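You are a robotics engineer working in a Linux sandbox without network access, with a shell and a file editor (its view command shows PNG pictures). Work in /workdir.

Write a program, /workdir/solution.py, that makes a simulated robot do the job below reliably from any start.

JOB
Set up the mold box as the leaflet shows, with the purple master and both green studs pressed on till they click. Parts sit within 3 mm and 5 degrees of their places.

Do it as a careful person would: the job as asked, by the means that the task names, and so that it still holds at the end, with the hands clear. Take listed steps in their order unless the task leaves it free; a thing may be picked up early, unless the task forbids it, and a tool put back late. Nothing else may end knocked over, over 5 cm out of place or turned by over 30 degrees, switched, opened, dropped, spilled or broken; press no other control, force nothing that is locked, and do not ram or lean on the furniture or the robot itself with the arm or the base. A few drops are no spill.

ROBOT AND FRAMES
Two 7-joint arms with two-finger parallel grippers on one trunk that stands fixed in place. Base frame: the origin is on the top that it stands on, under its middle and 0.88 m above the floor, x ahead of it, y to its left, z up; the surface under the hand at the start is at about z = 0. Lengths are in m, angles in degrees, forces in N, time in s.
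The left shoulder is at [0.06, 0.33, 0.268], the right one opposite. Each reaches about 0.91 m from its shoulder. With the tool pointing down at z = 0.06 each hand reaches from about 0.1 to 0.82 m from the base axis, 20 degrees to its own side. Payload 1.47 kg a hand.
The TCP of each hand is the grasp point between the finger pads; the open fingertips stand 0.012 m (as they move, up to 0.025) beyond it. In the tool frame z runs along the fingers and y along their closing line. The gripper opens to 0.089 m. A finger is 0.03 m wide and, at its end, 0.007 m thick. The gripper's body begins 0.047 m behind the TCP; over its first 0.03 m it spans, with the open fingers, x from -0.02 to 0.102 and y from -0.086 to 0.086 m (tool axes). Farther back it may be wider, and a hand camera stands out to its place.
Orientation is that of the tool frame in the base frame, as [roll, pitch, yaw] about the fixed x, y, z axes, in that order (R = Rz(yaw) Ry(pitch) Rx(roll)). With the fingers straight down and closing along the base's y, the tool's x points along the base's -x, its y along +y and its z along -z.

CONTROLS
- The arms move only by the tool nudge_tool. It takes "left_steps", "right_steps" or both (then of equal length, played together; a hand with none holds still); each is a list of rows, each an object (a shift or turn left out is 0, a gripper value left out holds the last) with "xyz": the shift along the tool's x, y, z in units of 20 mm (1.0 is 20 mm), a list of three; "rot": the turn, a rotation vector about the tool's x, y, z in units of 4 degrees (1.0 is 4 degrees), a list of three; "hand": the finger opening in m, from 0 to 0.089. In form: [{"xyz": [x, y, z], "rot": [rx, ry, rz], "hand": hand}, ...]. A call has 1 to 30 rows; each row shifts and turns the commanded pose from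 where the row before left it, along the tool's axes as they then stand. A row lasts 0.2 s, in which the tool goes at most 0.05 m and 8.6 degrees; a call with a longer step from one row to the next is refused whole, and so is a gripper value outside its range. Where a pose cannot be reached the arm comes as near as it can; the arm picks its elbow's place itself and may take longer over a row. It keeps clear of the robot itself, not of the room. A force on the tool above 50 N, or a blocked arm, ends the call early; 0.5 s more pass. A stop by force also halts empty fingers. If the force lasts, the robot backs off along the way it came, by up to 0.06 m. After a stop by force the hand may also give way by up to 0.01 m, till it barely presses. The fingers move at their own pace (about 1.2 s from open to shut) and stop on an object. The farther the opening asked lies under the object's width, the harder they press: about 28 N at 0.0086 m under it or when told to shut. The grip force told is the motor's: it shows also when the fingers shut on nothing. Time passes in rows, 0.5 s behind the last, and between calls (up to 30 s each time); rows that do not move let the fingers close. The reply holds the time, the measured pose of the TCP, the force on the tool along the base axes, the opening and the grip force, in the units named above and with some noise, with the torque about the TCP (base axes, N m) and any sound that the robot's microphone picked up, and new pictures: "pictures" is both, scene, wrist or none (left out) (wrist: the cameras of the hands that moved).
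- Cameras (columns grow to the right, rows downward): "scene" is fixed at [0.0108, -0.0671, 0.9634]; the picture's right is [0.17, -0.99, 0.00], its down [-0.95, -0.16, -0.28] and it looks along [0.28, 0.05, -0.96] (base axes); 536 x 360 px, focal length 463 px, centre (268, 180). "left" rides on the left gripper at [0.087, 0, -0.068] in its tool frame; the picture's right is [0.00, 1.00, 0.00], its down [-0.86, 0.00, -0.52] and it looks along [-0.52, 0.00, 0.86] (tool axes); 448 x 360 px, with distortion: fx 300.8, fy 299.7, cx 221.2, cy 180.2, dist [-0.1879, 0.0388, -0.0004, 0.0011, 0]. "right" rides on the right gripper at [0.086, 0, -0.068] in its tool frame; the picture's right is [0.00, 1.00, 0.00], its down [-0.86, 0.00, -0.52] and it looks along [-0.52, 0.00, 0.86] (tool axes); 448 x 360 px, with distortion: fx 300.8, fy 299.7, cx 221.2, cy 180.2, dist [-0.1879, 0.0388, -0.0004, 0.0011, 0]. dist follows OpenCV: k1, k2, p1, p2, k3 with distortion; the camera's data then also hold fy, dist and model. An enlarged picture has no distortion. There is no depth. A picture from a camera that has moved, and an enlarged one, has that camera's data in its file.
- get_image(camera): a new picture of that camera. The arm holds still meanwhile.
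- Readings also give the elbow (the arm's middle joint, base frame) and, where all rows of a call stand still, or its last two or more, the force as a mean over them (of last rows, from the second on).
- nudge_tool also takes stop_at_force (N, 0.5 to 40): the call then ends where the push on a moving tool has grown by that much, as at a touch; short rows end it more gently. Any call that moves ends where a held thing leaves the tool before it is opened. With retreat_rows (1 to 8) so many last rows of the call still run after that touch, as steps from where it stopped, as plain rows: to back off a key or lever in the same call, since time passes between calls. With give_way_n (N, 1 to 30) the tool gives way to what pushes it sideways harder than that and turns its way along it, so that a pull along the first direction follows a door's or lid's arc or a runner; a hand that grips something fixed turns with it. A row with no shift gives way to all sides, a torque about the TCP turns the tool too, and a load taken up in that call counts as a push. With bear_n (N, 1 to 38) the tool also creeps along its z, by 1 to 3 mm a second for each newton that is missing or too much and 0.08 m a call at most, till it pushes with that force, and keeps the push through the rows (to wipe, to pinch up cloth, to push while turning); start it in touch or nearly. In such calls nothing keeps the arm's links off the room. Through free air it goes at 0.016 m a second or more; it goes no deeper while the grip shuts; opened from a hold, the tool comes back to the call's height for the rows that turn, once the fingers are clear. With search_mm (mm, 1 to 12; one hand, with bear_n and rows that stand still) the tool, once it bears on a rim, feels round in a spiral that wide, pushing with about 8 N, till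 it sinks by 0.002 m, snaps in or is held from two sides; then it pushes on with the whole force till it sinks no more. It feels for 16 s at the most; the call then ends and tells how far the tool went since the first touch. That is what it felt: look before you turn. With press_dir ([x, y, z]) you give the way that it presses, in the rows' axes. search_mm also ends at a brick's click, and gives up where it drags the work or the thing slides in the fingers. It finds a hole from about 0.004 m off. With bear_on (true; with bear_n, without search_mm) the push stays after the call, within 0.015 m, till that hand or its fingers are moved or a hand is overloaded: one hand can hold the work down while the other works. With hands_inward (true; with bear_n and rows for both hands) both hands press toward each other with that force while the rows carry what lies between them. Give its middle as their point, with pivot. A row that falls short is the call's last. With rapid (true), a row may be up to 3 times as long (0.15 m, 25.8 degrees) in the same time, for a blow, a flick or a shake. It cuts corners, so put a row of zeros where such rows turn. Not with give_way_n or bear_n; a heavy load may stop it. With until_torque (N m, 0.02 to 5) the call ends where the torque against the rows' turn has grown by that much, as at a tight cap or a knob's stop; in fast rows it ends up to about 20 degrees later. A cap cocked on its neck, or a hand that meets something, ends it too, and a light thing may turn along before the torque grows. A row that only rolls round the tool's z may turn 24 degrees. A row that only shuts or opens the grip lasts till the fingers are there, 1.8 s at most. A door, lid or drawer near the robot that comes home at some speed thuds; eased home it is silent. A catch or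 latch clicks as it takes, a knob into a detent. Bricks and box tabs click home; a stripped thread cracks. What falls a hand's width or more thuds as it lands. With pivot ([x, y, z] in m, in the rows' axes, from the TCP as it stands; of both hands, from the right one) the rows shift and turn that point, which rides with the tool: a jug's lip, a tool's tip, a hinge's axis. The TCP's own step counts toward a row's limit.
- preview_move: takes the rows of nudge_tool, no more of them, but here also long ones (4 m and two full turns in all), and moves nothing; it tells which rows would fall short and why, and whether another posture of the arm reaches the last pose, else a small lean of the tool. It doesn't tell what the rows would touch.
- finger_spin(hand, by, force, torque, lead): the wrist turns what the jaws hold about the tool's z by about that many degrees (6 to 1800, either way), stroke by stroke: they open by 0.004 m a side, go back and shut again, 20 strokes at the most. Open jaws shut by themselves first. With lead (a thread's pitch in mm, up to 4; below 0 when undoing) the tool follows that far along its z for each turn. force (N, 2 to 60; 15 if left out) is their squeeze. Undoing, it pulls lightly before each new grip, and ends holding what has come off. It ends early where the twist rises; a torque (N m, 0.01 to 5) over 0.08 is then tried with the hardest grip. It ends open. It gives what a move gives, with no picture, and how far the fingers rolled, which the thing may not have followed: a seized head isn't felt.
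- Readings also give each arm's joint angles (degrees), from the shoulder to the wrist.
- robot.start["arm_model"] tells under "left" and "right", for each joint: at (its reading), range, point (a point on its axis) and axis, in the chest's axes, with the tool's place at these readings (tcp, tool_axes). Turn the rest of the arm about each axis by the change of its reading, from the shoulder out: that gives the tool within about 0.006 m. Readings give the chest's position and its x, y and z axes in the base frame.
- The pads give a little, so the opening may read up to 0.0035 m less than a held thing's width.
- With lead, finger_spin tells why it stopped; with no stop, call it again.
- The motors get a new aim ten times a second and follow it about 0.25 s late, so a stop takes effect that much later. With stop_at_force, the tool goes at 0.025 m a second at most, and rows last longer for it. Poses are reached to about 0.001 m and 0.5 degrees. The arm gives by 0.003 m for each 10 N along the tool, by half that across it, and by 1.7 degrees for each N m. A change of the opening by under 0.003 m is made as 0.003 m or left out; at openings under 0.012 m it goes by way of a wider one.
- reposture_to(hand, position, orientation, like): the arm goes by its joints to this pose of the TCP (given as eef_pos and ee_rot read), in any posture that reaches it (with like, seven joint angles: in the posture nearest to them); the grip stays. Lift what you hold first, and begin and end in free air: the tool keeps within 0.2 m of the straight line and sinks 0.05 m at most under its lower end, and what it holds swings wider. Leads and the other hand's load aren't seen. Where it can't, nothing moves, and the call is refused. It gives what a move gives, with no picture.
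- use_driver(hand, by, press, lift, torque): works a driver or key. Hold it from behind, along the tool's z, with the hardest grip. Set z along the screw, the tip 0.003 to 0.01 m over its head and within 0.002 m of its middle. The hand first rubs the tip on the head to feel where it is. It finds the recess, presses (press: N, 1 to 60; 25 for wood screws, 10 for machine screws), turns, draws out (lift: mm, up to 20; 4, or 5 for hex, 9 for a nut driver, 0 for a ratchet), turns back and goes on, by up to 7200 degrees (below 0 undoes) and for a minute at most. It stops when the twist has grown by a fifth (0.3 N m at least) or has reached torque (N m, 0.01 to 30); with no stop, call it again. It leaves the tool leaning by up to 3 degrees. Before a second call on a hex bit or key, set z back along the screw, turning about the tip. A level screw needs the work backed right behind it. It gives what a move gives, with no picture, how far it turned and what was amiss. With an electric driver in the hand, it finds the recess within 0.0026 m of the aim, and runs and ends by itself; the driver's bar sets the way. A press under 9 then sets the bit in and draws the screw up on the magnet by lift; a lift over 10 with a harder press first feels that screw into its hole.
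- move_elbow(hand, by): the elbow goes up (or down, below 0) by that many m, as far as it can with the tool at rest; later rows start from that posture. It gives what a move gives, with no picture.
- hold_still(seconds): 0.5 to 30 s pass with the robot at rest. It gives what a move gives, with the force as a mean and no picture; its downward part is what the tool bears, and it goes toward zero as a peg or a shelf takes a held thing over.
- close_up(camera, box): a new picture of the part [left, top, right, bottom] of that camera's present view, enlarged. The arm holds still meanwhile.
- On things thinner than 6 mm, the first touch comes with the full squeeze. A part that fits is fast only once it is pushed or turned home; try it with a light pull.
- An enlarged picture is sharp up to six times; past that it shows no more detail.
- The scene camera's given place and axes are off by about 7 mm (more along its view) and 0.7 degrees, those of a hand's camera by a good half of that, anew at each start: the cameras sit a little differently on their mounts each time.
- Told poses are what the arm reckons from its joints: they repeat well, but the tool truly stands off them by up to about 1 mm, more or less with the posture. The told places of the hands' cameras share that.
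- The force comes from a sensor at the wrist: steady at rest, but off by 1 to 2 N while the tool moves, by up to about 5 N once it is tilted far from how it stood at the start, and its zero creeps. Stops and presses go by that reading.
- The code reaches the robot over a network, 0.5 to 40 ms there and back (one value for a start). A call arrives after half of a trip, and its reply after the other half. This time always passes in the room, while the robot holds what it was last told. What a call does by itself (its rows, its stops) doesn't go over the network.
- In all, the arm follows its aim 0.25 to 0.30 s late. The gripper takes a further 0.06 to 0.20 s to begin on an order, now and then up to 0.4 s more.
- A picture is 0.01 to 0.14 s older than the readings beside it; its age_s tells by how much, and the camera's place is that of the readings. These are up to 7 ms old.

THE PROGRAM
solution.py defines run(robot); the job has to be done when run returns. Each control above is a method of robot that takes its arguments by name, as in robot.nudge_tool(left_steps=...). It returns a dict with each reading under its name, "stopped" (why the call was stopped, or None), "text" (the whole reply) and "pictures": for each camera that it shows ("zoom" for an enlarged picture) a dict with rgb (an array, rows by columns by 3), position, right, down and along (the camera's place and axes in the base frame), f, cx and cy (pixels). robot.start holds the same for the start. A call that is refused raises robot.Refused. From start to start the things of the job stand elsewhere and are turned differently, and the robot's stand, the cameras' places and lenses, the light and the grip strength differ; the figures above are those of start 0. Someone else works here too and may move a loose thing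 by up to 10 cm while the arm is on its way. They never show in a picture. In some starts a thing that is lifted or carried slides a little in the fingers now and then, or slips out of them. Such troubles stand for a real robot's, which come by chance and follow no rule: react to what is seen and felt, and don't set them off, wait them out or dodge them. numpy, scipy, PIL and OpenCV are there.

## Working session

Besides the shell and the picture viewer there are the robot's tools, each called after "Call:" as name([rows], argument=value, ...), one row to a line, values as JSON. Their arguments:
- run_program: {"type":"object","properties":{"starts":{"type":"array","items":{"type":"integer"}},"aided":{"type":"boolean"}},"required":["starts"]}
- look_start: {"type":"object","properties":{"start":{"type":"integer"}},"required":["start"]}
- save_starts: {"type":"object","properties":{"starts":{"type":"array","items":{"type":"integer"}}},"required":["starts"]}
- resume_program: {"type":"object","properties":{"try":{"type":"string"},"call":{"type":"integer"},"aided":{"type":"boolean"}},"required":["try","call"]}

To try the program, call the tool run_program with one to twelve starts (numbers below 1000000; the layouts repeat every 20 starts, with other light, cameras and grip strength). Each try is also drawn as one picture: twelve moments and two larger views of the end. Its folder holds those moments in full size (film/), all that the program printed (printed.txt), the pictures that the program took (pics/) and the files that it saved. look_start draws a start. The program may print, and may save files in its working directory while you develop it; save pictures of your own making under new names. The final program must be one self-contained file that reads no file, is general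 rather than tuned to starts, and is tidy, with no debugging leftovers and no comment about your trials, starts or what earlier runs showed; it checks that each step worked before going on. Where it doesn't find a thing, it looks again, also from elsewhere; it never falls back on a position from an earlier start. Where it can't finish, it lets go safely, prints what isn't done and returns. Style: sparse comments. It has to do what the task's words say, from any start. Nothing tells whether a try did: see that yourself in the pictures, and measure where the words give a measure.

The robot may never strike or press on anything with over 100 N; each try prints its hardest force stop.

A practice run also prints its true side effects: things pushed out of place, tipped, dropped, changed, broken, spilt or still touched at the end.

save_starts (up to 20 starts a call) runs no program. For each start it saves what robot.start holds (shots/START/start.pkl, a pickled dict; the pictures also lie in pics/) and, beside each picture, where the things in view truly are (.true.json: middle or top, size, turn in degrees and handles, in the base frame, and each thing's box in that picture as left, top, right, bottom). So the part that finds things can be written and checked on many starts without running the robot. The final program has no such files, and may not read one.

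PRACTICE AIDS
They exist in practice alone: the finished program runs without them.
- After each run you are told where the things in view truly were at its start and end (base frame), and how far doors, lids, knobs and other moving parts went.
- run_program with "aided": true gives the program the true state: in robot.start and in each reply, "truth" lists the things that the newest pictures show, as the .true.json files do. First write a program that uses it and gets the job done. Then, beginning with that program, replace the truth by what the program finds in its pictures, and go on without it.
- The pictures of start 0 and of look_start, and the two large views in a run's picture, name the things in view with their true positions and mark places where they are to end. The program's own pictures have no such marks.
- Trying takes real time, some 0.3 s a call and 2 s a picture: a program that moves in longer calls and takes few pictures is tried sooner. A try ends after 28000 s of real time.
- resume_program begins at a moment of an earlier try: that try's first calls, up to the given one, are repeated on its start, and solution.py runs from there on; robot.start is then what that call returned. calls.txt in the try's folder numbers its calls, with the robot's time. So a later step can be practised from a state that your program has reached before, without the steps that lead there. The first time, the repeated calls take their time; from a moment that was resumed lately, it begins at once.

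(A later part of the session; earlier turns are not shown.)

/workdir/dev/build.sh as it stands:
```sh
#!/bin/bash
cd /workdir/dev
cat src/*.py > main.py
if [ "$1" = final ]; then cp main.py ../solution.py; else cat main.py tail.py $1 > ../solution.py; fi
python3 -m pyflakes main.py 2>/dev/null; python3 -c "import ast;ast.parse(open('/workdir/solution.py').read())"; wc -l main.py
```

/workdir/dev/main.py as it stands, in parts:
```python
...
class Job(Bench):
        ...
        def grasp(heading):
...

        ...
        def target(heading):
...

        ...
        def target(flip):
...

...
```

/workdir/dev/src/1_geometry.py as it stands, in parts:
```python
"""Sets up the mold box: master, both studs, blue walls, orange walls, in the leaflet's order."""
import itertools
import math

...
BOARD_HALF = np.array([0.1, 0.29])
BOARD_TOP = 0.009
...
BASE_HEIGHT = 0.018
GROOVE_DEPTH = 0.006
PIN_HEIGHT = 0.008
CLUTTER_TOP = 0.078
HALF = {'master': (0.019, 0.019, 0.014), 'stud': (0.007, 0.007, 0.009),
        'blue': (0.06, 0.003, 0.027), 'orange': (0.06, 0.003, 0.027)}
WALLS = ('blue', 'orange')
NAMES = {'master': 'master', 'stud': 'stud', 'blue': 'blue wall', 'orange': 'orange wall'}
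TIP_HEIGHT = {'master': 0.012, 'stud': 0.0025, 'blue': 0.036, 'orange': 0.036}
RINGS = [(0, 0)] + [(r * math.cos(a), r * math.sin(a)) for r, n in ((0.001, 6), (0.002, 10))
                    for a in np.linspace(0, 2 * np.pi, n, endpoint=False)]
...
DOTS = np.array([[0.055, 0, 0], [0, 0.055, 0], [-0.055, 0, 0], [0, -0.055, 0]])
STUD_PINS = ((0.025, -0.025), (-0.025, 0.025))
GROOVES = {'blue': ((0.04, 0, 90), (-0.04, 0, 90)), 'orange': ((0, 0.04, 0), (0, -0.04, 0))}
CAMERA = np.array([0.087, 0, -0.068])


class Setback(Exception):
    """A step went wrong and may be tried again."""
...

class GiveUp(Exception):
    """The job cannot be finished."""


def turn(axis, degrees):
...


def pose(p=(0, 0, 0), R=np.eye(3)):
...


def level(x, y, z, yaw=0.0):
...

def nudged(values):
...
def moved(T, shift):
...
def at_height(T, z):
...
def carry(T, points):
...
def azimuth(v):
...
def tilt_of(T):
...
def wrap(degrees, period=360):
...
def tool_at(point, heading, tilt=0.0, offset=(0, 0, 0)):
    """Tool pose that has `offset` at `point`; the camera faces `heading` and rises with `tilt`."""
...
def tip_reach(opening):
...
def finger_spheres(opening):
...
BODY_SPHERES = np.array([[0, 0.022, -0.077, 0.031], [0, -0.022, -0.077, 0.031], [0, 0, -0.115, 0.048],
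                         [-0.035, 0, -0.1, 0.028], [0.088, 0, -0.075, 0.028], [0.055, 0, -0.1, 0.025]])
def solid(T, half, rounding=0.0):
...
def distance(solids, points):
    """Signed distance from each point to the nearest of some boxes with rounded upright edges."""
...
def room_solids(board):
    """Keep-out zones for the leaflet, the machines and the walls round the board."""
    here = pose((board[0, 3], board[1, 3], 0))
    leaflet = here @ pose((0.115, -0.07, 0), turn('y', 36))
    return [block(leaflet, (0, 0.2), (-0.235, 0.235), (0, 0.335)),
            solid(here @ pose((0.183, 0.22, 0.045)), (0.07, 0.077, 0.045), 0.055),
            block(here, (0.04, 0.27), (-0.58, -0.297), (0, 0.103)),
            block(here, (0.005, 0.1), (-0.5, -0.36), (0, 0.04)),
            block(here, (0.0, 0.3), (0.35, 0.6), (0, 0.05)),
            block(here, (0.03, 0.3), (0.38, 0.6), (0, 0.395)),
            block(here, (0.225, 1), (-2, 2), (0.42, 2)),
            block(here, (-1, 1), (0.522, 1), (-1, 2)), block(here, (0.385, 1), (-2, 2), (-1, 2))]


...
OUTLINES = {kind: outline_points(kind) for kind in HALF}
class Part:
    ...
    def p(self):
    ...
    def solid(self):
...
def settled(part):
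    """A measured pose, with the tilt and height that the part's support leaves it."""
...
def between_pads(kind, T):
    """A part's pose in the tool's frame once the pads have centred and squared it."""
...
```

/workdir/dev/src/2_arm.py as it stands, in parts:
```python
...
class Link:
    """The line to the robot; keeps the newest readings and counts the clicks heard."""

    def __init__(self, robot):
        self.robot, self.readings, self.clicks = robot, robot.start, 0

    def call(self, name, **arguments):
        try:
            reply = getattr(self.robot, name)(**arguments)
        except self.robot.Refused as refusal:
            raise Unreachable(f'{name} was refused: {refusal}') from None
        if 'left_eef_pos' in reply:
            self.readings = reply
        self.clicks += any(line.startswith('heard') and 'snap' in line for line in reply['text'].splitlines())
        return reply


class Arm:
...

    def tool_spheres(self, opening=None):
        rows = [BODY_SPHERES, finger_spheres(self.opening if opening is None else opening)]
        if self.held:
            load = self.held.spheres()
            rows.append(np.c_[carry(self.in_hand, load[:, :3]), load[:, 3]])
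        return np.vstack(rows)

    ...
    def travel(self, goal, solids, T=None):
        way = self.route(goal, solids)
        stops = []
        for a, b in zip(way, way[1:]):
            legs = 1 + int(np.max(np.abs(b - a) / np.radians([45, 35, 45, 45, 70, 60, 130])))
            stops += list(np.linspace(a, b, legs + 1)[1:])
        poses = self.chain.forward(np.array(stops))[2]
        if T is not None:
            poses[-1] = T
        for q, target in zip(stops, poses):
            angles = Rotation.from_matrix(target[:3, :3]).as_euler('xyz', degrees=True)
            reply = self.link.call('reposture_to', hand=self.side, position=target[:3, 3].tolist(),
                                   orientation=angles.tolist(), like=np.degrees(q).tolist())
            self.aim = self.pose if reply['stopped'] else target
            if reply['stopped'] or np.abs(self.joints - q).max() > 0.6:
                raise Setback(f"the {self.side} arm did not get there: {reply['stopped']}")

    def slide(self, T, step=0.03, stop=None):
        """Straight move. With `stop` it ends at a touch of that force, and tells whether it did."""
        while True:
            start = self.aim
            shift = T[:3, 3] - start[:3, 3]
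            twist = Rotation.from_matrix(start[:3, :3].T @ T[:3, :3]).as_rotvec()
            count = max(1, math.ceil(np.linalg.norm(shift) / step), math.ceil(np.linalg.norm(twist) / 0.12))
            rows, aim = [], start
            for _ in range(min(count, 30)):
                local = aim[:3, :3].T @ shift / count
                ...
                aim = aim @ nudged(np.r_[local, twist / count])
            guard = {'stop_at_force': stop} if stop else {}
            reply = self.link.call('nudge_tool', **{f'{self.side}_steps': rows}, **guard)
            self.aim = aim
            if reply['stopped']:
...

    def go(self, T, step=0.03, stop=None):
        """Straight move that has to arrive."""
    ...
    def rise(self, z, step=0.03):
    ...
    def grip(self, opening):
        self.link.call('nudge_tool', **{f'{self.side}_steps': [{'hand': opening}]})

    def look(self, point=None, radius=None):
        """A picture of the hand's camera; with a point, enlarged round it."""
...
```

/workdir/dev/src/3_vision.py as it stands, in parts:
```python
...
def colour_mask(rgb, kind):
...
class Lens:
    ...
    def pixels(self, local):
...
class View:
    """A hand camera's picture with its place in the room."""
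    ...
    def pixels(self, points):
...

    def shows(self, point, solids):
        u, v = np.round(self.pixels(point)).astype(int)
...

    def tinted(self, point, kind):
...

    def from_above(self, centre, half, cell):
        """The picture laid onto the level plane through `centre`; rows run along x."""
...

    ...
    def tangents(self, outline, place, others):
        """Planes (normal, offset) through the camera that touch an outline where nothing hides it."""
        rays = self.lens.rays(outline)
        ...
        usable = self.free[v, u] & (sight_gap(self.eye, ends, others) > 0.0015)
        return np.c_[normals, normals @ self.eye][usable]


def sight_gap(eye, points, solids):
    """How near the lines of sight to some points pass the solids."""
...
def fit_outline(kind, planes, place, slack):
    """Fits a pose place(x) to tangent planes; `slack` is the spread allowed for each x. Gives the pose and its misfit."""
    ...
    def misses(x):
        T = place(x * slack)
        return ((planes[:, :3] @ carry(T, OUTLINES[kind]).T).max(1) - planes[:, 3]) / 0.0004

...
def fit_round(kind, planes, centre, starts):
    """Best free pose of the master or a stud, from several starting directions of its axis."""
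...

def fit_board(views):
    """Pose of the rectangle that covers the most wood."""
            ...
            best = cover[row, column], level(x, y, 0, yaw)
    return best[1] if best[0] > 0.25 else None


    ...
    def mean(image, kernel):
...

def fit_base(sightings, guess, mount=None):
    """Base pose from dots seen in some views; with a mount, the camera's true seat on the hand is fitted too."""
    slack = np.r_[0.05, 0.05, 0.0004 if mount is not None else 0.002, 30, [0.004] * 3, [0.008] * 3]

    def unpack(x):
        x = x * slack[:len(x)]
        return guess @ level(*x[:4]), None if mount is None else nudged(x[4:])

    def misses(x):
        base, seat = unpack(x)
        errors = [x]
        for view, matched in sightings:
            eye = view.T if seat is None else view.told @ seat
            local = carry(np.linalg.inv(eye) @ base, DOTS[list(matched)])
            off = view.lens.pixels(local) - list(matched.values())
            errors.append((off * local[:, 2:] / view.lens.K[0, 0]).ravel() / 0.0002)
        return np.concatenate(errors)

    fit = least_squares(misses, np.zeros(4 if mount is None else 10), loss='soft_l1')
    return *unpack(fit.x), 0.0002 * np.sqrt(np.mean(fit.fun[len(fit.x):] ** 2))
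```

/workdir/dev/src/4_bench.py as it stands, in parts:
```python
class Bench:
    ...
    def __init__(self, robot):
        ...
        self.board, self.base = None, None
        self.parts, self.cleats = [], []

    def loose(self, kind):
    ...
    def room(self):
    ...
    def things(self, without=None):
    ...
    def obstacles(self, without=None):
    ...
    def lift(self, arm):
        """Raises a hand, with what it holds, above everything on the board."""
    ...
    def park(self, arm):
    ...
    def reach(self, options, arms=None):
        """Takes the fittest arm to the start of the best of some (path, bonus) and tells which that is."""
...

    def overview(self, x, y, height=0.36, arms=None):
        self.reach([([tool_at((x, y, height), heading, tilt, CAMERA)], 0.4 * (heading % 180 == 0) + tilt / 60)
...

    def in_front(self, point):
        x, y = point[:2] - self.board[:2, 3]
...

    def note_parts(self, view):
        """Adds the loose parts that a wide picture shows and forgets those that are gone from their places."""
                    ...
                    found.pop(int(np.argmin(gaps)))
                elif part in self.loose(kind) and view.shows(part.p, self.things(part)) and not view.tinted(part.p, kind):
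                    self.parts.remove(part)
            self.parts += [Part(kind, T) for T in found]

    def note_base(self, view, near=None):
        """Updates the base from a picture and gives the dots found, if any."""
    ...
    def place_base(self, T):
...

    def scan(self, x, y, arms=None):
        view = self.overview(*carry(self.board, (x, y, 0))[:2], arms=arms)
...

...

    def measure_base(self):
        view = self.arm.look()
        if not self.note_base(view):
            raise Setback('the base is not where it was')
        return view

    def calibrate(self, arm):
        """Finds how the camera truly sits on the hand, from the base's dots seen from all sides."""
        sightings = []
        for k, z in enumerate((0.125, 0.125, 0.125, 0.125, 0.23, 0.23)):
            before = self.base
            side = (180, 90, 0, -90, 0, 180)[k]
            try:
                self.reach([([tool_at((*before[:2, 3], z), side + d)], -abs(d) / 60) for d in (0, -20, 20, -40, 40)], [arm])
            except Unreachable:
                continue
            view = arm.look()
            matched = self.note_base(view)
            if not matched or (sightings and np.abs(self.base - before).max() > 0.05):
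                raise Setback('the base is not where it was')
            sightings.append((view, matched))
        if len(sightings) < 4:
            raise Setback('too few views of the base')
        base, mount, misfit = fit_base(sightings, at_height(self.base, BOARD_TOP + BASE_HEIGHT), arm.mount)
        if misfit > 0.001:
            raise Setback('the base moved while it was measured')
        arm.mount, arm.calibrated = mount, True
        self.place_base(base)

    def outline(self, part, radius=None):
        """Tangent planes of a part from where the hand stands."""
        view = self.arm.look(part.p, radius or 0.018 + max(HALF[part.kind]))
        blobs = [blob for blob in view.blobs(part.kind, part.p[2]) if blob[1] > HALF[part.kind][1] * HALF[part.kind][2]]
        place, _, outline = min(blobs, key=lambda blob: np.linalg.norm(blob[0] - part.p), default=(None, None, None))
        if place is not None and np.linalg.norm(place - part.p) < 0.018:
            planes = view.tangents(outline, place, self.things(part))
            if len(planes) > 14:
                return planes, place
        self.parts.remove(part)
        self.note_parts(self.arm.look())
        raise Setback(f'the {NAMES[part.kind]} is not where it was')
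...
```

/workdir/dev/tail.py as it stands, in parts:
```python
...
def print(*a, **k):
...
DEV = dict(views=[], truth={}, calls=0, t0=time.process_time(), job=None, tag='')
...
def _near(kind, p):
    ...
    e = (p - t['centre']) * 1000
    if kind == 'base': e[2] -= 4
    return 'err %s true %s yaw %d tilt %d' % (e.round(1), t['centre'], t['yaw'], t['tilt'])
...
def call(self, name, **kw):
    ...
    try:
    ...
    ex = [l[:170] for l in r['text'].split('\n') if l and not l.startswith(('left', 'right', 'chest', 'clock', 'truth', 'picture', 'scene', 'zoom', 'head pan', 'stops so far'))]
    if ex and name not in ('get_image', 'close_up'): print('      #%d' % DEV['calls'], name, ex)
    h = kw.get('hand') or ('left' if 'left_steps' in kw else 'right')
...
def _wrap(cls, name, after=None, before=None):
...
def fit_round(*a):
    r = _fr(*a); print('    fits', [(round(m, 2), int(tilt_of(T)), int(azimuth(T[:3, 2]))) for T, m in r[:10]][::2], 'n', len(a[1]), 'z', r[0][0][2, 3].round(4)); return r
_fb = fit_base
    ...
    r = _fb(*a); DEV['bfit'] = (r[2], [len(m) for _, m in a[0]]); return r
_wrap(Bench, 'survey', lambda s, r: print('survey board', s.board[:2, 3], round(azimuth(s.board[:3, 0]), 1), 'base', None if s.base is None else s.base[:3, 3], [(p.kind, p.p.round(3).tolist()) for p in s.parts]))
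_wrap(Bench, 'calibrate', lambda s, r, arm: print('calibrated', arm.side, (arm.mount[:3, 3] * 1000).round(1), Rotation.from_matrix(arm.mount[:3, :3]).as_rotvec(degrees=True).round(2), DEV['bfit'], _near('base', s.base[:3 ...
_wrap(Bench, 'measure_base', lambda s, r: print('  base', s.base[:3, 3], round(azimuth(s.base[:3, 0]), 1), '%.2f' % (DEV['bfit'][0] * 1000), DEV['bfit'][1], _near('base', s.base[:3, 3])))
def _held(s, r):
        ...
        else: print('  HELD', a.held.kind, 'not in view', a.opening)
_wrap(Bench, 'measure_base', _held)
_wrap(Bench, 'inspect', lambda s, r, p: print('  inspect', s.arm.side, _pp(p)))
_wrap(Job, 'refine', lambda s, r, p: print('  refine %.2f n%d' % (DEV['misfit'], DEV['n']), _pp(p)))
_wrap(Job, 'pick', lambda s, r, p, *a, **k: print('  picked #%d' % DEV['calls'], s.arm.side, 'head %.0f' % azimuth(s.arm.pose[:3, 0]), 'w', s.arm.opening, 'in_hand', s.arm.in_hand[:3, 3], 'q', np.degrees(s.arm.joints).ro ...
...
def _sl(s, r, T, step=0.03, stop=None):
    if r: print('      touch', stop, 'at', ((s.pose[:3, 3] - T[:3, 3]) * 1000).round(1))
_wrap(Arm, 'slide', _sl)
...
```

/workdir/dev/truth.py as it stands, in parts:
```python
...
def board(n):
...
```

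```bash
cd /workdir/dev; cat > ed.py <<'EOF'
G,A,V,B,J=['/workdir/dev/src/'+x for x in ('1_geometry.py','2_arm.py','3_vision.py','4_bench.py','5_job.py')]
def sub(f,a,b):
    s=open(f).read(); assert s.count(a)==1,(f,a,s.count(a)); open(f,'w').write(s.replace(a,b))
def between(f,a,b,new):
    s=open(f).read(); i=s.index(a); j=s.index(b,i+1) if b else len(s); open(f,'w').write(s[:i]+new+s[j:])
EOF
python3 - <<'EOF'
from ed import *
sub(G,"solid(here @ pose((0.183, 0.22, 0.045)), (0.07, 0.077, 0.045), 0.055),",
 "solid(here @ pose((0.183, 0.22, 0)), (0.073, 0.077, 0.072), 0.045),\n            solid(here @ pose((0.183, 0.22, 0)), (0.046, 0.05, 0.096), 0.035),")
sub(G,"'blue': 0.036, 'orange': 0.036}","'blue': 0.03, 'orange': 0.03}")
sub(G,"CAMERA = np.array([0.087, 0, -0.068])\n","CAMERA = np.array([0.087, 0, -0.068])\nSIGHT_ANGLE = 24\n")
sub(G,"WALLS = ('blue', 'orange')\n","COUNT = {'master': 1, 'stud': 2, 'blue': 2, 'orange': 2}\nWALLS = ('blue', 'orange')\n")

sub(A,"""        self.clicks += any(line.startswith('heard') and 'snap' in line for line in reply['text'].splitlines())
""","""        heard = str(reply.get('heard'))
        self.clicks += heard.count('snap') - heard.count('pop')
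""")
sub(A,"counts the clicks heard.","counts the parts heard to click home.")
sub(A,"""    def tool_spheres(self, opening=None):""","""    def command(self, name, **arguments):
        reply = self.link.call(name, **arguments)
        if self.held and ('left the tool' in (reply['stopped'] or '') or self.opening < 0.002):
            part, self.held, self.aim = self.held, None, self.pose
            raise Slipped(part)
        return reply

    def nudge(self, rows, **options):
        return self.command('nudge_tool', **{f'{self.side}_steps': rows}, **options)

    def tool_spheres(self, opening=None):""")
sub(A,"""self.link.call('reposture_to', hand=self.side, position=target[:3, 3].tolist(),
                                   orientation""","""self.command('reposture_to', hand=self.side, position=target[:3, 3].tolist(),
                                 orientation""")
sub(A,"""            guard = {'stop_at_force': stop} if stop else {}
            reply = self.link.call('nudge_tool', **{f'{self.side}_steps': rows}, **guard)
""","""            reply = self.nudge(rows, stop_at_force=stop) if stop else self.nudge(rows)
""")
sub(A,"""        self.link.call('nudge_tool', **{f'{self.side}_steps': [{'hand': opening}]})
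""","""        self.nudge([{'hand': opening}])

    def feel_for_hole(self):
        down = -self.aim[2, :3]
        self.nudge([{'xyz': [0, 0, 0]}] * 3, bear_n=8, search_mm=5, press_dir=down.tolist())
        self.aim = pose(self.pose[:3, 3], self.aim[:3, :3])
""")
sub(G,'''class GiveUp(Exception):''','''class Slipped(Setback):
    def __init__(self, part):
        super().__init__(f'the {NAMES[part.kind]} slipped out of the fingers')
        self.part = part


class GiveUp(Exception):''')

# vision
sub(V,'''    def from_above(''','''    def blank_out(self, part):
        """Greys a part out, so that it cannot merge with another of its colour."""
        corners = self.pixels(carry(part.T, 1.12 * OUTLINES[part.kind]))
        if np.abs(corners).max() < 3000:
            cover = cv2.fillConvexPoly(np.zeros(self.free.shape, np.uint8), cv2.convexHull(corners.astype(np.int32)), 1)
            self.rgb[cover > 0] = 128
            self.free &= cv2.dilate(cover, np.ones((7, 7))) == 0

    def hole_shade(self, part):
        """How bright the middle of a round part's upper end is, against the ring about it."""
        up = part.T[:3, 2] * np.sign(part.T[2, 2])
        circle = np.array([(math.cos(a), math.sin(a), 0) for a in np.arange(0, 6.2, 0.26)])
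        middle, ring = (self.pixels(part.p + HALF[part.kind][2] * up + r * circle).astype(np.float32)[None]
                        for r in (0.0015, HALF[part.kind][0] * 0.3 + 0.0033))
        grey = self.rgb.max(-1)
        return np.median(cv2.remap(grey, middle, None, cv2.INTER_LINEAR)) / np.median(cv2.remap(grey, ring, None, cv2.INTER_LINEAR) + 1)

    def from_above(''')
sub(V,'''"""Planes (normal, offset) through the camera that touch an outline where nothing hides it."""''','''"""Planes (normal, offset, spread) through the camera that touch an outline where nothing hides it."""''')
sub(V,'''        return np.c_[normals, normals @ self.eye][usable]
''','''        spread = np.maximum(0.0004, np.linalg.norm(ends - self.eye, axis=1) / self.lens.K[0, 0])
        return np.c_[normals, normals @ self.eye, spread][usable]
''')
sub(V,"- planes[:, 3]) / 0.0004","- planes[:, 3]) / planes[:, 4]")
between(V,"def fit_base(",None,'''def fit_base(sightings, guess, mount=None):
    """Base pose from dots seen in some views; with a mount, the camera's true seat on the hand is fitted too."""
    slack = np.r_[0.05, 0.05, 0.002 if mount is None else 0.0003, 30, 0.003, 0.003, 0.007, [0.008] * 3]

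    def unpack(x):
        x = x * slack[:len(x)]
        return guess @ level(*x[:4]), None if mount is None else nudged(x[4:])

    def misses(x):
        base, seat = unpack(x)
        errors = []
        for view, matched in sightings:
            eye = view.T if seat is None else view.told @ seat
            local = carry(np.linalg.inv(eye) @ base, DOTS[list(matched)])
            off = view.lens.pixels(local) - list(matched.values())
            errors.append((off * local[:, 2:] / view.lens.K[0, 0]).ravel())
        return np.concatenate(errors)

    x = least_squares(lambda x: np.r_[np.arcsinh(misses(x) / 0.0003), x], np.zeros(4 if mount is None else 10)).x
    return *unpack(x), np.sqrt(np.mean(misses(x) ** 2))
''')

# bench
between(B,"    def overview(","    def in_front(",'''    def overview(self, point, slant=0, headings=(180, 0, 90, -90), arms=None, distance=0.35):
        """A wide picture of a point, along a line that leans by about `slant` toward one of the headings."""
        offset = CAMERA + turn('y', -SIGHT_ANGLE) @ (0, 0, distance)
        self.reach([([tool_at(point, heading, SIGHT_ANGLE - slant - more, offset)], -0.1 * i - more / 30)
                    for i, heading in enumerate(headings) for more in (0, 10)], arms)
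        return self.arm.look()

''')
sub(B,'''                elif part in self.loose(kind) and view.shows(part.p, self.things(part)) and not view.tinted(part.p, kind):
                    self.parts.remove(part)
''','''                elif part in self.loose(kind) and view.lacks(part, self.things(part)):
                    self.parts.remove(part)
''')
between(V,"    def shows(","    def blank_out(",'''    def lacks(self, part, others):
        """Whether the part's place is in plain sight and shows nothing of its colour."""
        corners = self.pixels(carry(part.T, OUTLINES[part.kind]))
        left, top = np.maximum(corners.min(0) - 4, 0).astype(int)
        right, bottom = np.maximum(corners.max(0) + 5, 0).astype(int)
        window = np.s_[top:bottom, left:right]
        free = self.free[window]
        if not free.size or free.mean() < 0.97 or sight_gap(self.eye, part.p[None], others)[0] < 0.003:
            return False
        return colour_mask(self.rgb[window], part.kind).mean() < 0.03

''')
between(B,"    def scan(","    def measure_base(",'''    def scan(self, x, y, *how):
        view = self.overview(carry(self.board, (x, y, BOARD_TOP)), *how)
        if self.arm.calibrated:
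            self.note_parts(view)
        if self.base is None:
            self.note_base(view)
        return view

    def search(self, found, near):
        """Looks over the table, place by place, until `found` holds."""
        spots = [(0, 0), (0, 0.24), (0, -0.24), (0, 0.22, 22, (-90, -70, -110)), (0, -0.22, 22, (90, 70, 110)),
                 (-0.1, 0.12), (-0.1, -0.12), (0.04, 0.11, 20), (0.04, -0.11, 20), (-0.05, 0.34), (-0.05, -0.34),
                 (0, 0.3, 15, (90, 45, 135, 0)), (0, -0.3, 15, (-90, -45, -135, 0))]
        spots.sort(key=lambda spot: np.linalg.norm(carry(self.board, (*spot[:2], 0))[:2] - near[:2]))
        for spot in spots:
            if found():
                break
            with contextlib.suppress(Unreachable):
                self.scan(*spot)
        return bool(found())

    def all_known(self):
        return all(sum(part.kind == kind for part in self.parts) >= count for kind, count in COUNT.items())

    def find_board(self):
        self.views = []
        for x, y in ((0.27, -0.06), (0.22, -0.15), (0.3, -0.12)):
            self.views.append(self.overview((x, y, 0), arms=self.arms[1:], distance=0.46))
            self.board = fit_board(self.views)
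            if self.board is not None:
                break
        else:
            raise GiveUp('the board was not found')
        self.note_base(self.views[-1])
        self.views += [self.scan(0, -0.24), self.scan(0, 0.24)]
        self.board = fit_board(self.views, self.board)

    def find_parts(self):
        self.board = fit_board(self.views, self.board)
        for view in self.views[-2:]:
            self.note_parts(view)
        for side in (-1, 1):
            self.scan(0, 0.22 * side, 22, [heading * side for heading in (-90, -70, -110)])
        self.search(self.all_known, self.board[:3, 3])
        self.cleats = [solid(at_height(part.T, 0.01), (0.031, 0.0095, 0.01)) for part in self.parts if part.kind in WALLS]

    def need_base(self):
        if not self.search(lambda: self.base is not None, self.arm.pose[:3, 3]):
            raise GiveUp('the base was not found')

''')
sub(V,"def fit_board(views):","def fit_board(views, otherwise=None):")
sub(V,"if best[0] > 0.25 else None","if best[0] > 0.25 else otherwise")
sub(G,"import itertools\n","import contextlib\nimport itertools\n")
sub(B,"self.parts, self.cleats = [], []","self.parts, self.cleats, self.views = [], [], []")
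between(B,"    def measure_base(",None,'''    def measure_base(self):
        """Measures the base from where the hand stands and tells whether it is still about where it was."""
        before, view = self.base, self.arm.look()
        if not self.note_base(view):
            self.base = None
            self.need_base()
            return False
        return np.linalg.norm(self.base[:3, 3] - before[:3, 3]) < 0.012 and np.abs(self.base - before).max() < 0.15

    def calibrate(self, arm):
        """Finds how the camera truly sits on the hand, from the base's dots seen from all sides."""
        self.need_base()
        sightings = []
        for side, z, aside in ((180, 0.125, -0.035), (90, 0.125, 0.035), (0, 0.125, -0.035), (-90, 0.125, 0.035),
                               (0, 0.23, 0), (180, 0.23, 0)):
            before = self.base
            try:
                self.reach([([tool_at((*before[:2, 3], z), side + d, 0, (0, aside, 0))], -abs(d) / 60)
                            for d in (0, -20, 20, -40, 40)], [arm])
            except Unreachable:
                continue
            view = arm.look()
            matched = self.note_base(view)
            if matched:
                sightings.append((view, matched))
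        if len(sightings) < 4:
            self.base = None
            raise Setback('too few views of the base')
        base, mount, misfit = fit_base(sightings, at_height(self.base, BOARD_TOP + BASE_HEIGHT), arm.mount)
        if misfit > 0.001:
            raise Setback('the base moved while it was measured')
        arm.mount, arm.calibrated = mount, True
        self.place_base(base)

    def outline(self, part):
        """An enlarged picture of a part from where the hand stands, the part's tangent planes and its rough place."""
        view = self.arm.look(part.p, 0.018 + max(HALF[part.kind]))
        for other in self.parts:
            if other.kind == part.kind and other is not part:
                view.blank_out(other)
        blobs = [blob for blob in view.blobs(part.kind, part.p[2]) if blob[1] > HALF[part.kind][1] * HALF[part.kind][2]]
        place, _, outline = min(blobs, key=lambda blob: np.linalg.norm(blob[0] - part.p), default=(None, None, None))
        if place is not None and np.linalg.norm(place - part.p) < 0.012 + 0.5 * HALF[part.kind][0]:
            planes = view.tangents(outline, place, self.things(part))
            if len(planes) > 14:
                return view, planes, place
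        self.parts.remove(part)
        self.note_parts(self.arm.look())
        raise Setback(f'the {NAMES[part.kind]} is not where it was')

    def inspect(self, part):
        """Measures the full pose of the master or a stud from two sides."""
        planes, views, used, arms = [], [], [], None
        radius = HALF[part.kind][0]
        rim = part.p + np.array([(radius * math.cos(a), radius * math.sin(a), 0) for a in np.arange(0, 6, 0.78)])
        for _ in range(2):
            headings = [h for h in range(0, 360, 15) if all(abs(wrap(h - u)) >= 75 for u in used)]
            hovers = [tool_at((*part.p[:2], max(0.125, part.p[2] + 0.085)), h) for h in headings]
            shown = [np.mean(sight_gap(carry(T, CAMERA), rim, self.things(part)) > 0.002) for T in hovers]
            used.append(headings[self.reach([([T], 2 * share) for T, share in zip(hovers, shown)], arms)])
            arms = [self.arm]
            view, seen, place = self.outline(part)
            part.T = pose(place, part.T[:3, :3])
            planes.append(seen)
            views.append(view)
        planes = np.vstack(planes)
        starts = [np.eye(3), turn('x', 180)] + [turn('yz', (90, a)) for a in range(0, 360, 45)]
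        part.T, misfit = fit_round(part.kind, planes, part.p, starts)[0]
        if abs(tilt_of(part.T) - 90) > 50:
            # Seen from above, both ends have nearly the same outline; only the hole tells them apart.
            inverted = np.mean([view.hole_shade(part) for view in views]) < 0.72
            if inverted != (tilt_of(part.T) > 90):
                part.T, misfit = fit_round(part.kind, planes, part.p, [part.T[:3, :3] @ turn('x', 180)])[0]
        if misfit > 1.5:
            self.parts.remove(part)
            raise Setback(f'that was no {NAMES[part.kind]}')
        part.T = settled(part)

    def refine(self, part):
        """Measures, from where the hand stands, a part that rests as it did."""
        _, planes, _ = self.outline(part)
        start = part.T
        turning = 5 if tilt_of(start) > 45 or part.kind in WALLS else 1e-3
        part.T, misfit = fit_outline(part.kind, planes, lambda x: pose(start[:3, 3] + (x[0], x[1], 0), turn('z', x[2]) @ start[:3, :3]),
                                     (0.01, 0.01, turning))
        if misfit > 1.5 or np.linalg.norm(part.p - start[:3, 3]) > 0.012:
            raise Setback(f'the {NAMES[part.kind]} does not rest as it did')

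    def inspect_wall(self, part):
        """Measures a standing wall from its side, where both of its ends show alike."""
        along = azimuth(part.T[:3, 0])
        self.reach([([tool_at((*part.p[:2], 0.165), along + side + d, tilt)], -abs(d) / 40 - abs(tilt) / 30)
                    for side in (90, -90) for d in (0, -25, 25) for tilt in (0, -15, 12)])
        self.refine(part)
''')
EOF
cat > src/5_job.py <<'EOF'
class Job(Bench):
    """Handles the parts."""

    def pick(self, part, ways):
        """Takes a part from above. A way is (heading, where along the tool's x the part is to sit, bonus)."""
        wall = part.kind in WALLS
        tip = part.bottom + TIP_HEIGHT[part.kind]
        near = [s for s in self.obstacles(part) if s[0][2, 3] + np.abs(s[0][2, :3]) @ s[1] > tip - 0.001]
        grasps = []
        for (heading, offset, bonus), tilt in itertools.product(ways, (0, -18, 18) if wall else (0,)):
            width = np.ptp(carry(part.T, OUTLINES[part.kind]) @ turn('z', heading)[:, 1])
            T = tool_at((*part.p[:2], tip), heading, tilt, (offset, 0, tip_reach(width)))
            for spare in (0.018, 0.011, 0.006):
                spheres = np.vstack([BODY_SPHERES, finger_spheres(width + spare)])
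                gap = np.min(distance(near, carry(T, spheres[:, :3])) - spheres[:, 3])
                if gap > 0.003 or (spare < 0.01 and gap > 0.0005):
                    grasps.append((bonus - abs(tilt) / 15 + min(gap, 0.008) / 0.02 + 20 * spare, T, width, width + spare))
                    break
        grasps = sorted(grasps, key=lambda grasp: -grasp[0])[:24]
        hover = max(0.125, tip + (0.12 if wall else 0.06))
        _, T, width, opening = grasps[self.reach([([at_height(T, hover), T], bonus) for bonus, T, _, _ in grasps])]
        arm, before = self.arm, part.T
        arm.grip(opening)
        self.refine(part)
        if wall:
            # Seen end on, a wall shows its place along its length less well than it did from the side.
            slip = (part.p - before[:3, 3]) @ part.T[:3, 0]
            if abs(slip) > 0.004:
                raise Setback(f'the {NAMES[part.kind]} has moved')
            part.T = part.T @ pose((-slip, 0, 0))
        T = part.T @ np.linalg.inv(before) @ T
        arm.go(at_height(T, hover - 0.01))
        arm.go(T, 0.005, stop=5)
        arm.grip(0)
        if abs(arm.opening - width) > 0.0035:
            arm.grip(opening)
            raise Setback(f'the fingers missed the {NAMES[part.kind]}')
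        arm.held, arm.in_hand = part, between_pads(part.kind, np.linalg.inv(arm.pose) @ part.T)
        self.lift(arm)

    def tool_for(self, T):
        return T @ np.linalg.inv(self.arm.in_hand)

    def let_go(self, spare):
        arm = self.arm
        arm.held.T = arm.pose @ arm.in_hand
        arm.held = None
        arm.grip(min(0.089, arm.opening + spare))

    def above(self, T):
        """The tool pose straight over T from which the hand and its load clear everything on the board."""
        spheres = self.arm.tool_spheres()
        lowest = np.min(carry(T, spheres[:, :3])[:, 2] - spheres[:, 3])
        return moved(T, (0, 0, max(0.02, CLUTTER_TOP + 0.012 - lowest)))

    def set_down(self, places, tilts):
        """Puts the held part down at the best of some (point, heading, bonus), with the tool tilted."""
        arm, options = self.arm, []
        part = arm.held
        for (point, heading, bonus), (tilt, extra) in itertools.product(places, tilts):
            T = tool_at(point, heading, tilt, arm.in_hand[:3, 3])
            T = moved(T, (0, 0, point[2] - Part(part.kind, T @ arm.in_hand).bottom))
            options.append(([self.above(T), T], bonus + extra))
        T = options[self.reach(options, [arm])][0][1]
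        arm.go(moved(T, (0, 0, 0.012)), 0.005, stop=6)
        if not arm.slide(moved(T, (0, 0, -0.012)), 0.001, stop=2.5):
            raise Setback(f'nothing bore the {NAMES[part.kind]}')
        self.let_go(0.016)
        self.lift(arm)

    def free_spots(self, part, count=4):
        """The clearest places on the board, each with its merit."""
        grid = np.array([(x, y, BOARD_TOP) for x in np.arange(-0.06, 0.041, 0.02) for y in np.arange(-0.16, 0.161, 0.02)])
        spots = carry(self.board, grid)
        gap = distance(self.things(part) + self.room(), spots + (0, 0, 0.01))
        gap = np.minimum(gap, BOARD_HALF[0] - np.abs(grid[:, 0]))
        merit = np.minimum(gap, 0.055) / 0.02 - 2 * np.linalg.norm(spots - part.p, axis=1)
        return [(spots[i], merit[i]) for i in np.argsort(-merit)[:count]]

    def put_aside(self):
        """Puts the held master or stud on a clear place, with its top toward the robot."""
        axis = self.arm.in_hand[:3, 2]
        heading = 180 + azimuth(axis)
        self.set_down([(spot, heading + d, merit - abs(d) / 200) for spot, merit in self.free_spots(self.arm.held)
                       for d in (0, -45, 45, -90, 90, 180)], [(0, 0)])

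    def turn_up(self, part):
        """One move that brings the master or a stud nearer to upright, or to where that can be done."""
        tilt, toward = tilt_of(part.T), azimuth(part.T[:3, 2])
        lying, any_turn = abs(tilt - 90) < 20, range(0, 360, 15)
        if tilt > 45:
            with contextlib.suppress(Unreachable):
                self.pick(part, [(toward + d, -0.005, 0) for d in (any_turn if tilt > 170 else [0])])
        if not self.arm.held:
            turns = any_turn if tilt < 8 or tilt > 170 else (0, 180, 90, -90) if part.kind == 'stud' else (0, 180)
            self.pick(part, [(toward + d, offset, 0.5 * abs(math.cos(math.radians(d))) - 40 * abs(offset))
                             for d in turns for offset in (0, -0.005, 0.005, -0.009, 0.009)])
            self.put_aside()
        elif part.kind == 'stud' and lying:
            # The seated master is the one support that leaves room for a nearly level hand.
            top = self.base[:3, 3] + (0, 0, 2 * HALF['master'][2])
            self.set_down([(top + turn('z', h) @ (0.003, 0, 0), h, 0) for h in range(0, 360, 20)], [(75, 0), (68, -0.5)])
            part.T = pose(top + (0, 0, HALF['stud'][2]))
        else:
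            self.set_down([(spot, h, merit) for spot, merit in self.free_spots(part) for h in range(0, 360, 45)],
                          [(65, 0), (56, -0.3)])

    def hover_over_base(self, targets, bonus=lambda choice: 0):
        """Takes the hand over the best of the paths `targets()`, measures the base from there and gives that path."""
        for _ in range(4):
            self.need_base()
            paths = targets()
            hovers = [self.above(path[0]) if self.arm.held else at_height(path[0], 0.125) for path in paths]
            choice = self.reach([([hover, *path], bonus(i)) for i, (hover, path) in enumerate(zip(hovers, paths))],
                                [self.arm] if self.arm.held else None)
            if self.measure_base():
                path = targets()[choice]
                self.arm.go(at_height(path[0], self.arm.aim[2, 3] - 0.004))
                return path
        raise Setback('the base does not stay in its place')

    def centre_base(self):
        """Draws an overhanging base onto the board, so that it cannot tip under a push."""
        self.need_base()
        local = carry(np.linalg.inv(self.board), self.base[:3, 3])[:2]
        need = np.clip(local, 0.045 - BOARD_HALF, BOARD_HALF - 0.045) - local
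        if np.linalg.norm(need) < 0.006:
            return
        shift = self.board[:3, :2] @ need
        crowned = any(part.seat is not None for part in self.parts)
        width, tip = (0.038, 0.014) if crowned else (0.008, 0.002)

        def paths():
            grasps = [tool_at(self.base[:3, 3] + (0, 0, tip + tip_reach(width)), azimuth(shift) + d)
                      for d in (90, -90, 60, -60, 120, -120)]
            return [[T, moved(T, shift)] for T in grasps]

        start, end = self.hover_over_base(paths, lambda choice: 0.3 * (choice < 2))
        arm = self.arm
        arm.grip(width + 0.012)
        arm.go(start, 0.005, stop=5)
        arm.grip(0)
        if abs(arm.opening - width) < 0.003:
            arm.slide(end, 0.003, stop=15)
            self.place_base(moved(self.base, arm.pose[:3, 3] - start[:3, 3]))
        arm.grip(width + 0.012)
        arm.rise(0.125)
        if not self.measure_base() or np.linalg.norm(self.base[:2, 3] - end[:2, 3]) > 0.01:
            raise Setback('the base did not come along')

    def put_on_pin(self, part, seat):
        """Carries the upright master or stud onto its pin."""
        def outward():
            return azimuth(self.base[:3, :3] @ seat[:3, 3])

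        if part.kind == 'master':
            self.pick(part, [(h, 0, 0) for h in range(0, 360, 15)])
        else:
            self.pick(part, [(h, offset, -abs(wrap(h - outward() - flip)) / 300)
                             for h in range(0, 360, 15) for offset, flip in ((-0.003, 0), (0.003, 180))])
        arm = self.arm

        def paths():
            # A stud is held toward the master, so that the fingers pass beside it.
            headings = range(0, 360, 30) if part.kind == 'master' else [outward() + 180 * (arm.in_hand[0, 3] > 0)]
            return [[tool_at((self.base @ seat)[:3, 3], heading, 0, arm.in_hand[:3, 3])] for heading in headings]

        T, = self.hover_over_base(paths)
        arm.go(moved(T, (0, 0, PIN_HEIGHT + 0.005)), 0.005, stop=5)
        borne = arm.slide(moved(T, (0, 0, -0.004)), 0.0015, stop=5)
        for _ in range(2):
            if borne and arm.pose[2, 3] > T[2, 3] + 0.0035:
                arm.feel_for_hole()
        if not borne or arm.pose[2, 3] > T[2, 3] + 0.0035:
            raise Setback(f'the {NAMES[part.kind]} did not go onto its pin')
        self.let_go(0.009)

    def press_home(self, part, seat):
        """Presses on the top of a part on its pin with shut fingers, until it has clicked."""
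        arm = self.arm
        needed = 1 + sum(other.seat is not None for other in self.parts if other.kind not in WALLS)
        if self.link.clicks < needed:
            top = (*part.p[:2], self.base[2, 3] + 2 * HALF[part.kind][2])
            T = tool_at(top, azimuth(arm.aim[:3, 0]), 0, (np.sign(arm.in_hand[0, 3]) * 0.004, 0, tip_reach(0)))
            arm.go(moved(T, (0, 0, 0.014)), 0.01)
            arm.grip(0)
            if not arm.slide(moved(T, (0, 0, -0.004)), 0.002, stop=4) or arm.pose[2, 3] > T[2, 3] + 0.005:
                raise Setback(f'the {NAMES[part.kind]} is not on its pin')
        for force, preload in ((20, 0), (38, 0), (38, 0.004), (38, 0.007)):
            if self.link.clicks < needed:
                if preload:
                    arm.slide(moved(arm.aim, (0, 0, -preload)), 0.002)
                arm.slide(moved(arm.aim, (0, 0, -0.03)), 0.001, stop=force)
        self.lift(arm)
        if self.link.clicks < needed:
            raise Setback(f'the {NAMES[part.kind]} did not click')
        part.T, part.seat = self.base @ seat, seat

    def nearest_loose(self, kind):
        if not self.search(lambda: self.loose(kind), self.arm.pose[:3, 3]):
            raise GiveUp(f'no loose {NAMES[kind]} was found')
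        return min(self.loose(kind), key=lambda part: np.linalg.norm(part.p - self.base[:3, 3]))

    def fit_on_pin(self, kind, spot):
        seat = pose((*spot, HALF[kind][2]))
        self.centre_base()
        for _ in range(6):
            part = self.nearest_loose(kind)
            self.inspect(part)
            if tilt_of(part.T) < 8:
                self.put_on_pin(part, seat)
                return self.press_home(part, seat)
            self.turn_up(part)
        raise Setback(f'the {NAMES[kind]} could not be stood up')

    def lower_wall(self, T, free_height):
        """Lowers the held wall toward the tool pose T, feeling sideways where it sticks."""
        arm = self.arm
        arm.go(moved(T, (0, 0, free_height + 0.004)), 0.005, stop=5)
        for step in RINGS:
            goal = moved(T, (*step, 0))
            if any(step):
                arm.slide(at_height(goal, arm.pose[2, 3] + 0.003))
            borne = arm.slide(moved(goal, (0, 0, -0.005)), 0.002, stop=7)
            if arm.pose[2, 3] < T[2, 3] + 0.003:
                return borne
        return False

    def fit_wall(self, kind, groove):
        seat = level(groove[0], groove[1], HALF[kind][2] - GROOVE_DEPTH, groove[2])
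        self.centre_base()
        part = self.nearest_loose(kind)
        self.inspect_wall(part)
        along = azimuth(part.T[:3, 0])
        self.pick(part, [(along, 0, 0), (along + 180, 0, 0)])
        T, = self.hover_over_base(lambda: [[self.tool_for(self.base @ seat @ level(0, 0, 0, flip))] for flip in (0, 180)])
        if not self.lower_wall(T, GROOVE_DEPTH if kind == 'blue' else 2 * HALF[kind][2]):
            raise Setback(f'the {NAMES[kind]} did not go into its groove')
        self.let_go(0.01)
        part.T, part.seat = self.base @ seat, seat
        self.arm.rise(0.17, 0.012)
        self.measure_base()

    def recover(self, setback):
        arm = self.arm
        where = arm.pose[:3, 3]
        if isinstance(setback, Slipped):
            self.parts.remove(setback.part)
        self.lift(arm)
        if arm.held and arm.held.kind in WALLS:
            raise GiveUp('holding')
        if arm.held:
            self.put_aside()
        if arm.calibrated and self.cleats:
            self.search(self.all_known, where)

    def attempt(self, step, *arguments):
        setback = None
        for _ in range(8):
            try:
                if setback:
                    self.recover(setback)
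                return step(*arguments)
            except Setback as trouble:
                print('Setback:', trouble)
                setback = trouble
        raise GiveUp('too many setbacks')

    def work(self):
        self.attempt(self.find_board)
        for arm in self.arms:
            self.attempt(self.calibrate, arm)
        self.attempt(self.find_parts)
        self.attempt(self.fit_on_pin, 'master', (0, 0))
        for spot in STUD_PINS:
            self.attempt(self.fit_on_pin, 'stud', spot)
        for kind in WALLS:
            for groove in GROOVES[kind]:
                self.attempt(self.fit_wall, kind, groove)
        self.park(self.arm)


def run(robot):
    job = Job(robot)
    try:
        job.work()
        print('The mold box is set up.')
    except GiveUp as reason:
        print('Not done:', reason)
EOF
python3 - <<'EOF'
s=open('/workdir/dev/tail.py').read()
s=s.replace("    if ex and name not in","    ex = [l for l in ex if 'changed by as much' not in l]\n    if ex and name not in")
s=s.replace("_wrap(Bench, 'survey', lambda s, r: print('survey board'","_wrap(Bench, 'find_parts', lambda s, r: print('survey board'")
s=s.replace("[(p.kind, p.p.round(3).tolist()) for p in s.parts]","[(p.kind, _near(p.kind, p.p)[4:22]) for p in s.parts]")
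s=s.replace("_wrap(Job, 'refine'","_wrap(Bench, 'refine'")
s=s.replace("_wrap(Bench, 'measure_base', _held)","""def _held2(s, r):
    _held(s, r)
    a = s.arm
    if a.held: a.look((a.pose @ a.in_hand @ [0.055 * np.sign(a.in_hand[0, 0]) * (a.held.kind in WALLS), 0, 0, 1])[:3], 0.03)
    else:
        for q in s.parts:
            if q.seat is not None and q.kind in WALLS: print('   seated', q.kind, _near(q.kind, q.p))
_wrap(Bench, 'measure_base', _held2)
_hs = View.hole_shade
def hs(self, part):
    r = _hs(self, part); print('    shade %.2f' % r); return r
View.hole_shade = hs""")
s=s.replace("for T, m in r[:10]][::2]","for T, m in r[:6]][::2]")
s=s.replace("DEV['bfit'], _near","'%.2f' % (DEV['bfit'][0] * 1000), DEV['bfit'][1], _near").replace("e[2] -= 4","e[2] -= 5")
s=s.replace("print('      touch', stop,","print('      #%d touch' % DEV['calls'], stop,")
open('/workdir/dev/tail.py','w').write(s)
EOF
./build.sh
```

```text
1322 main.py
```

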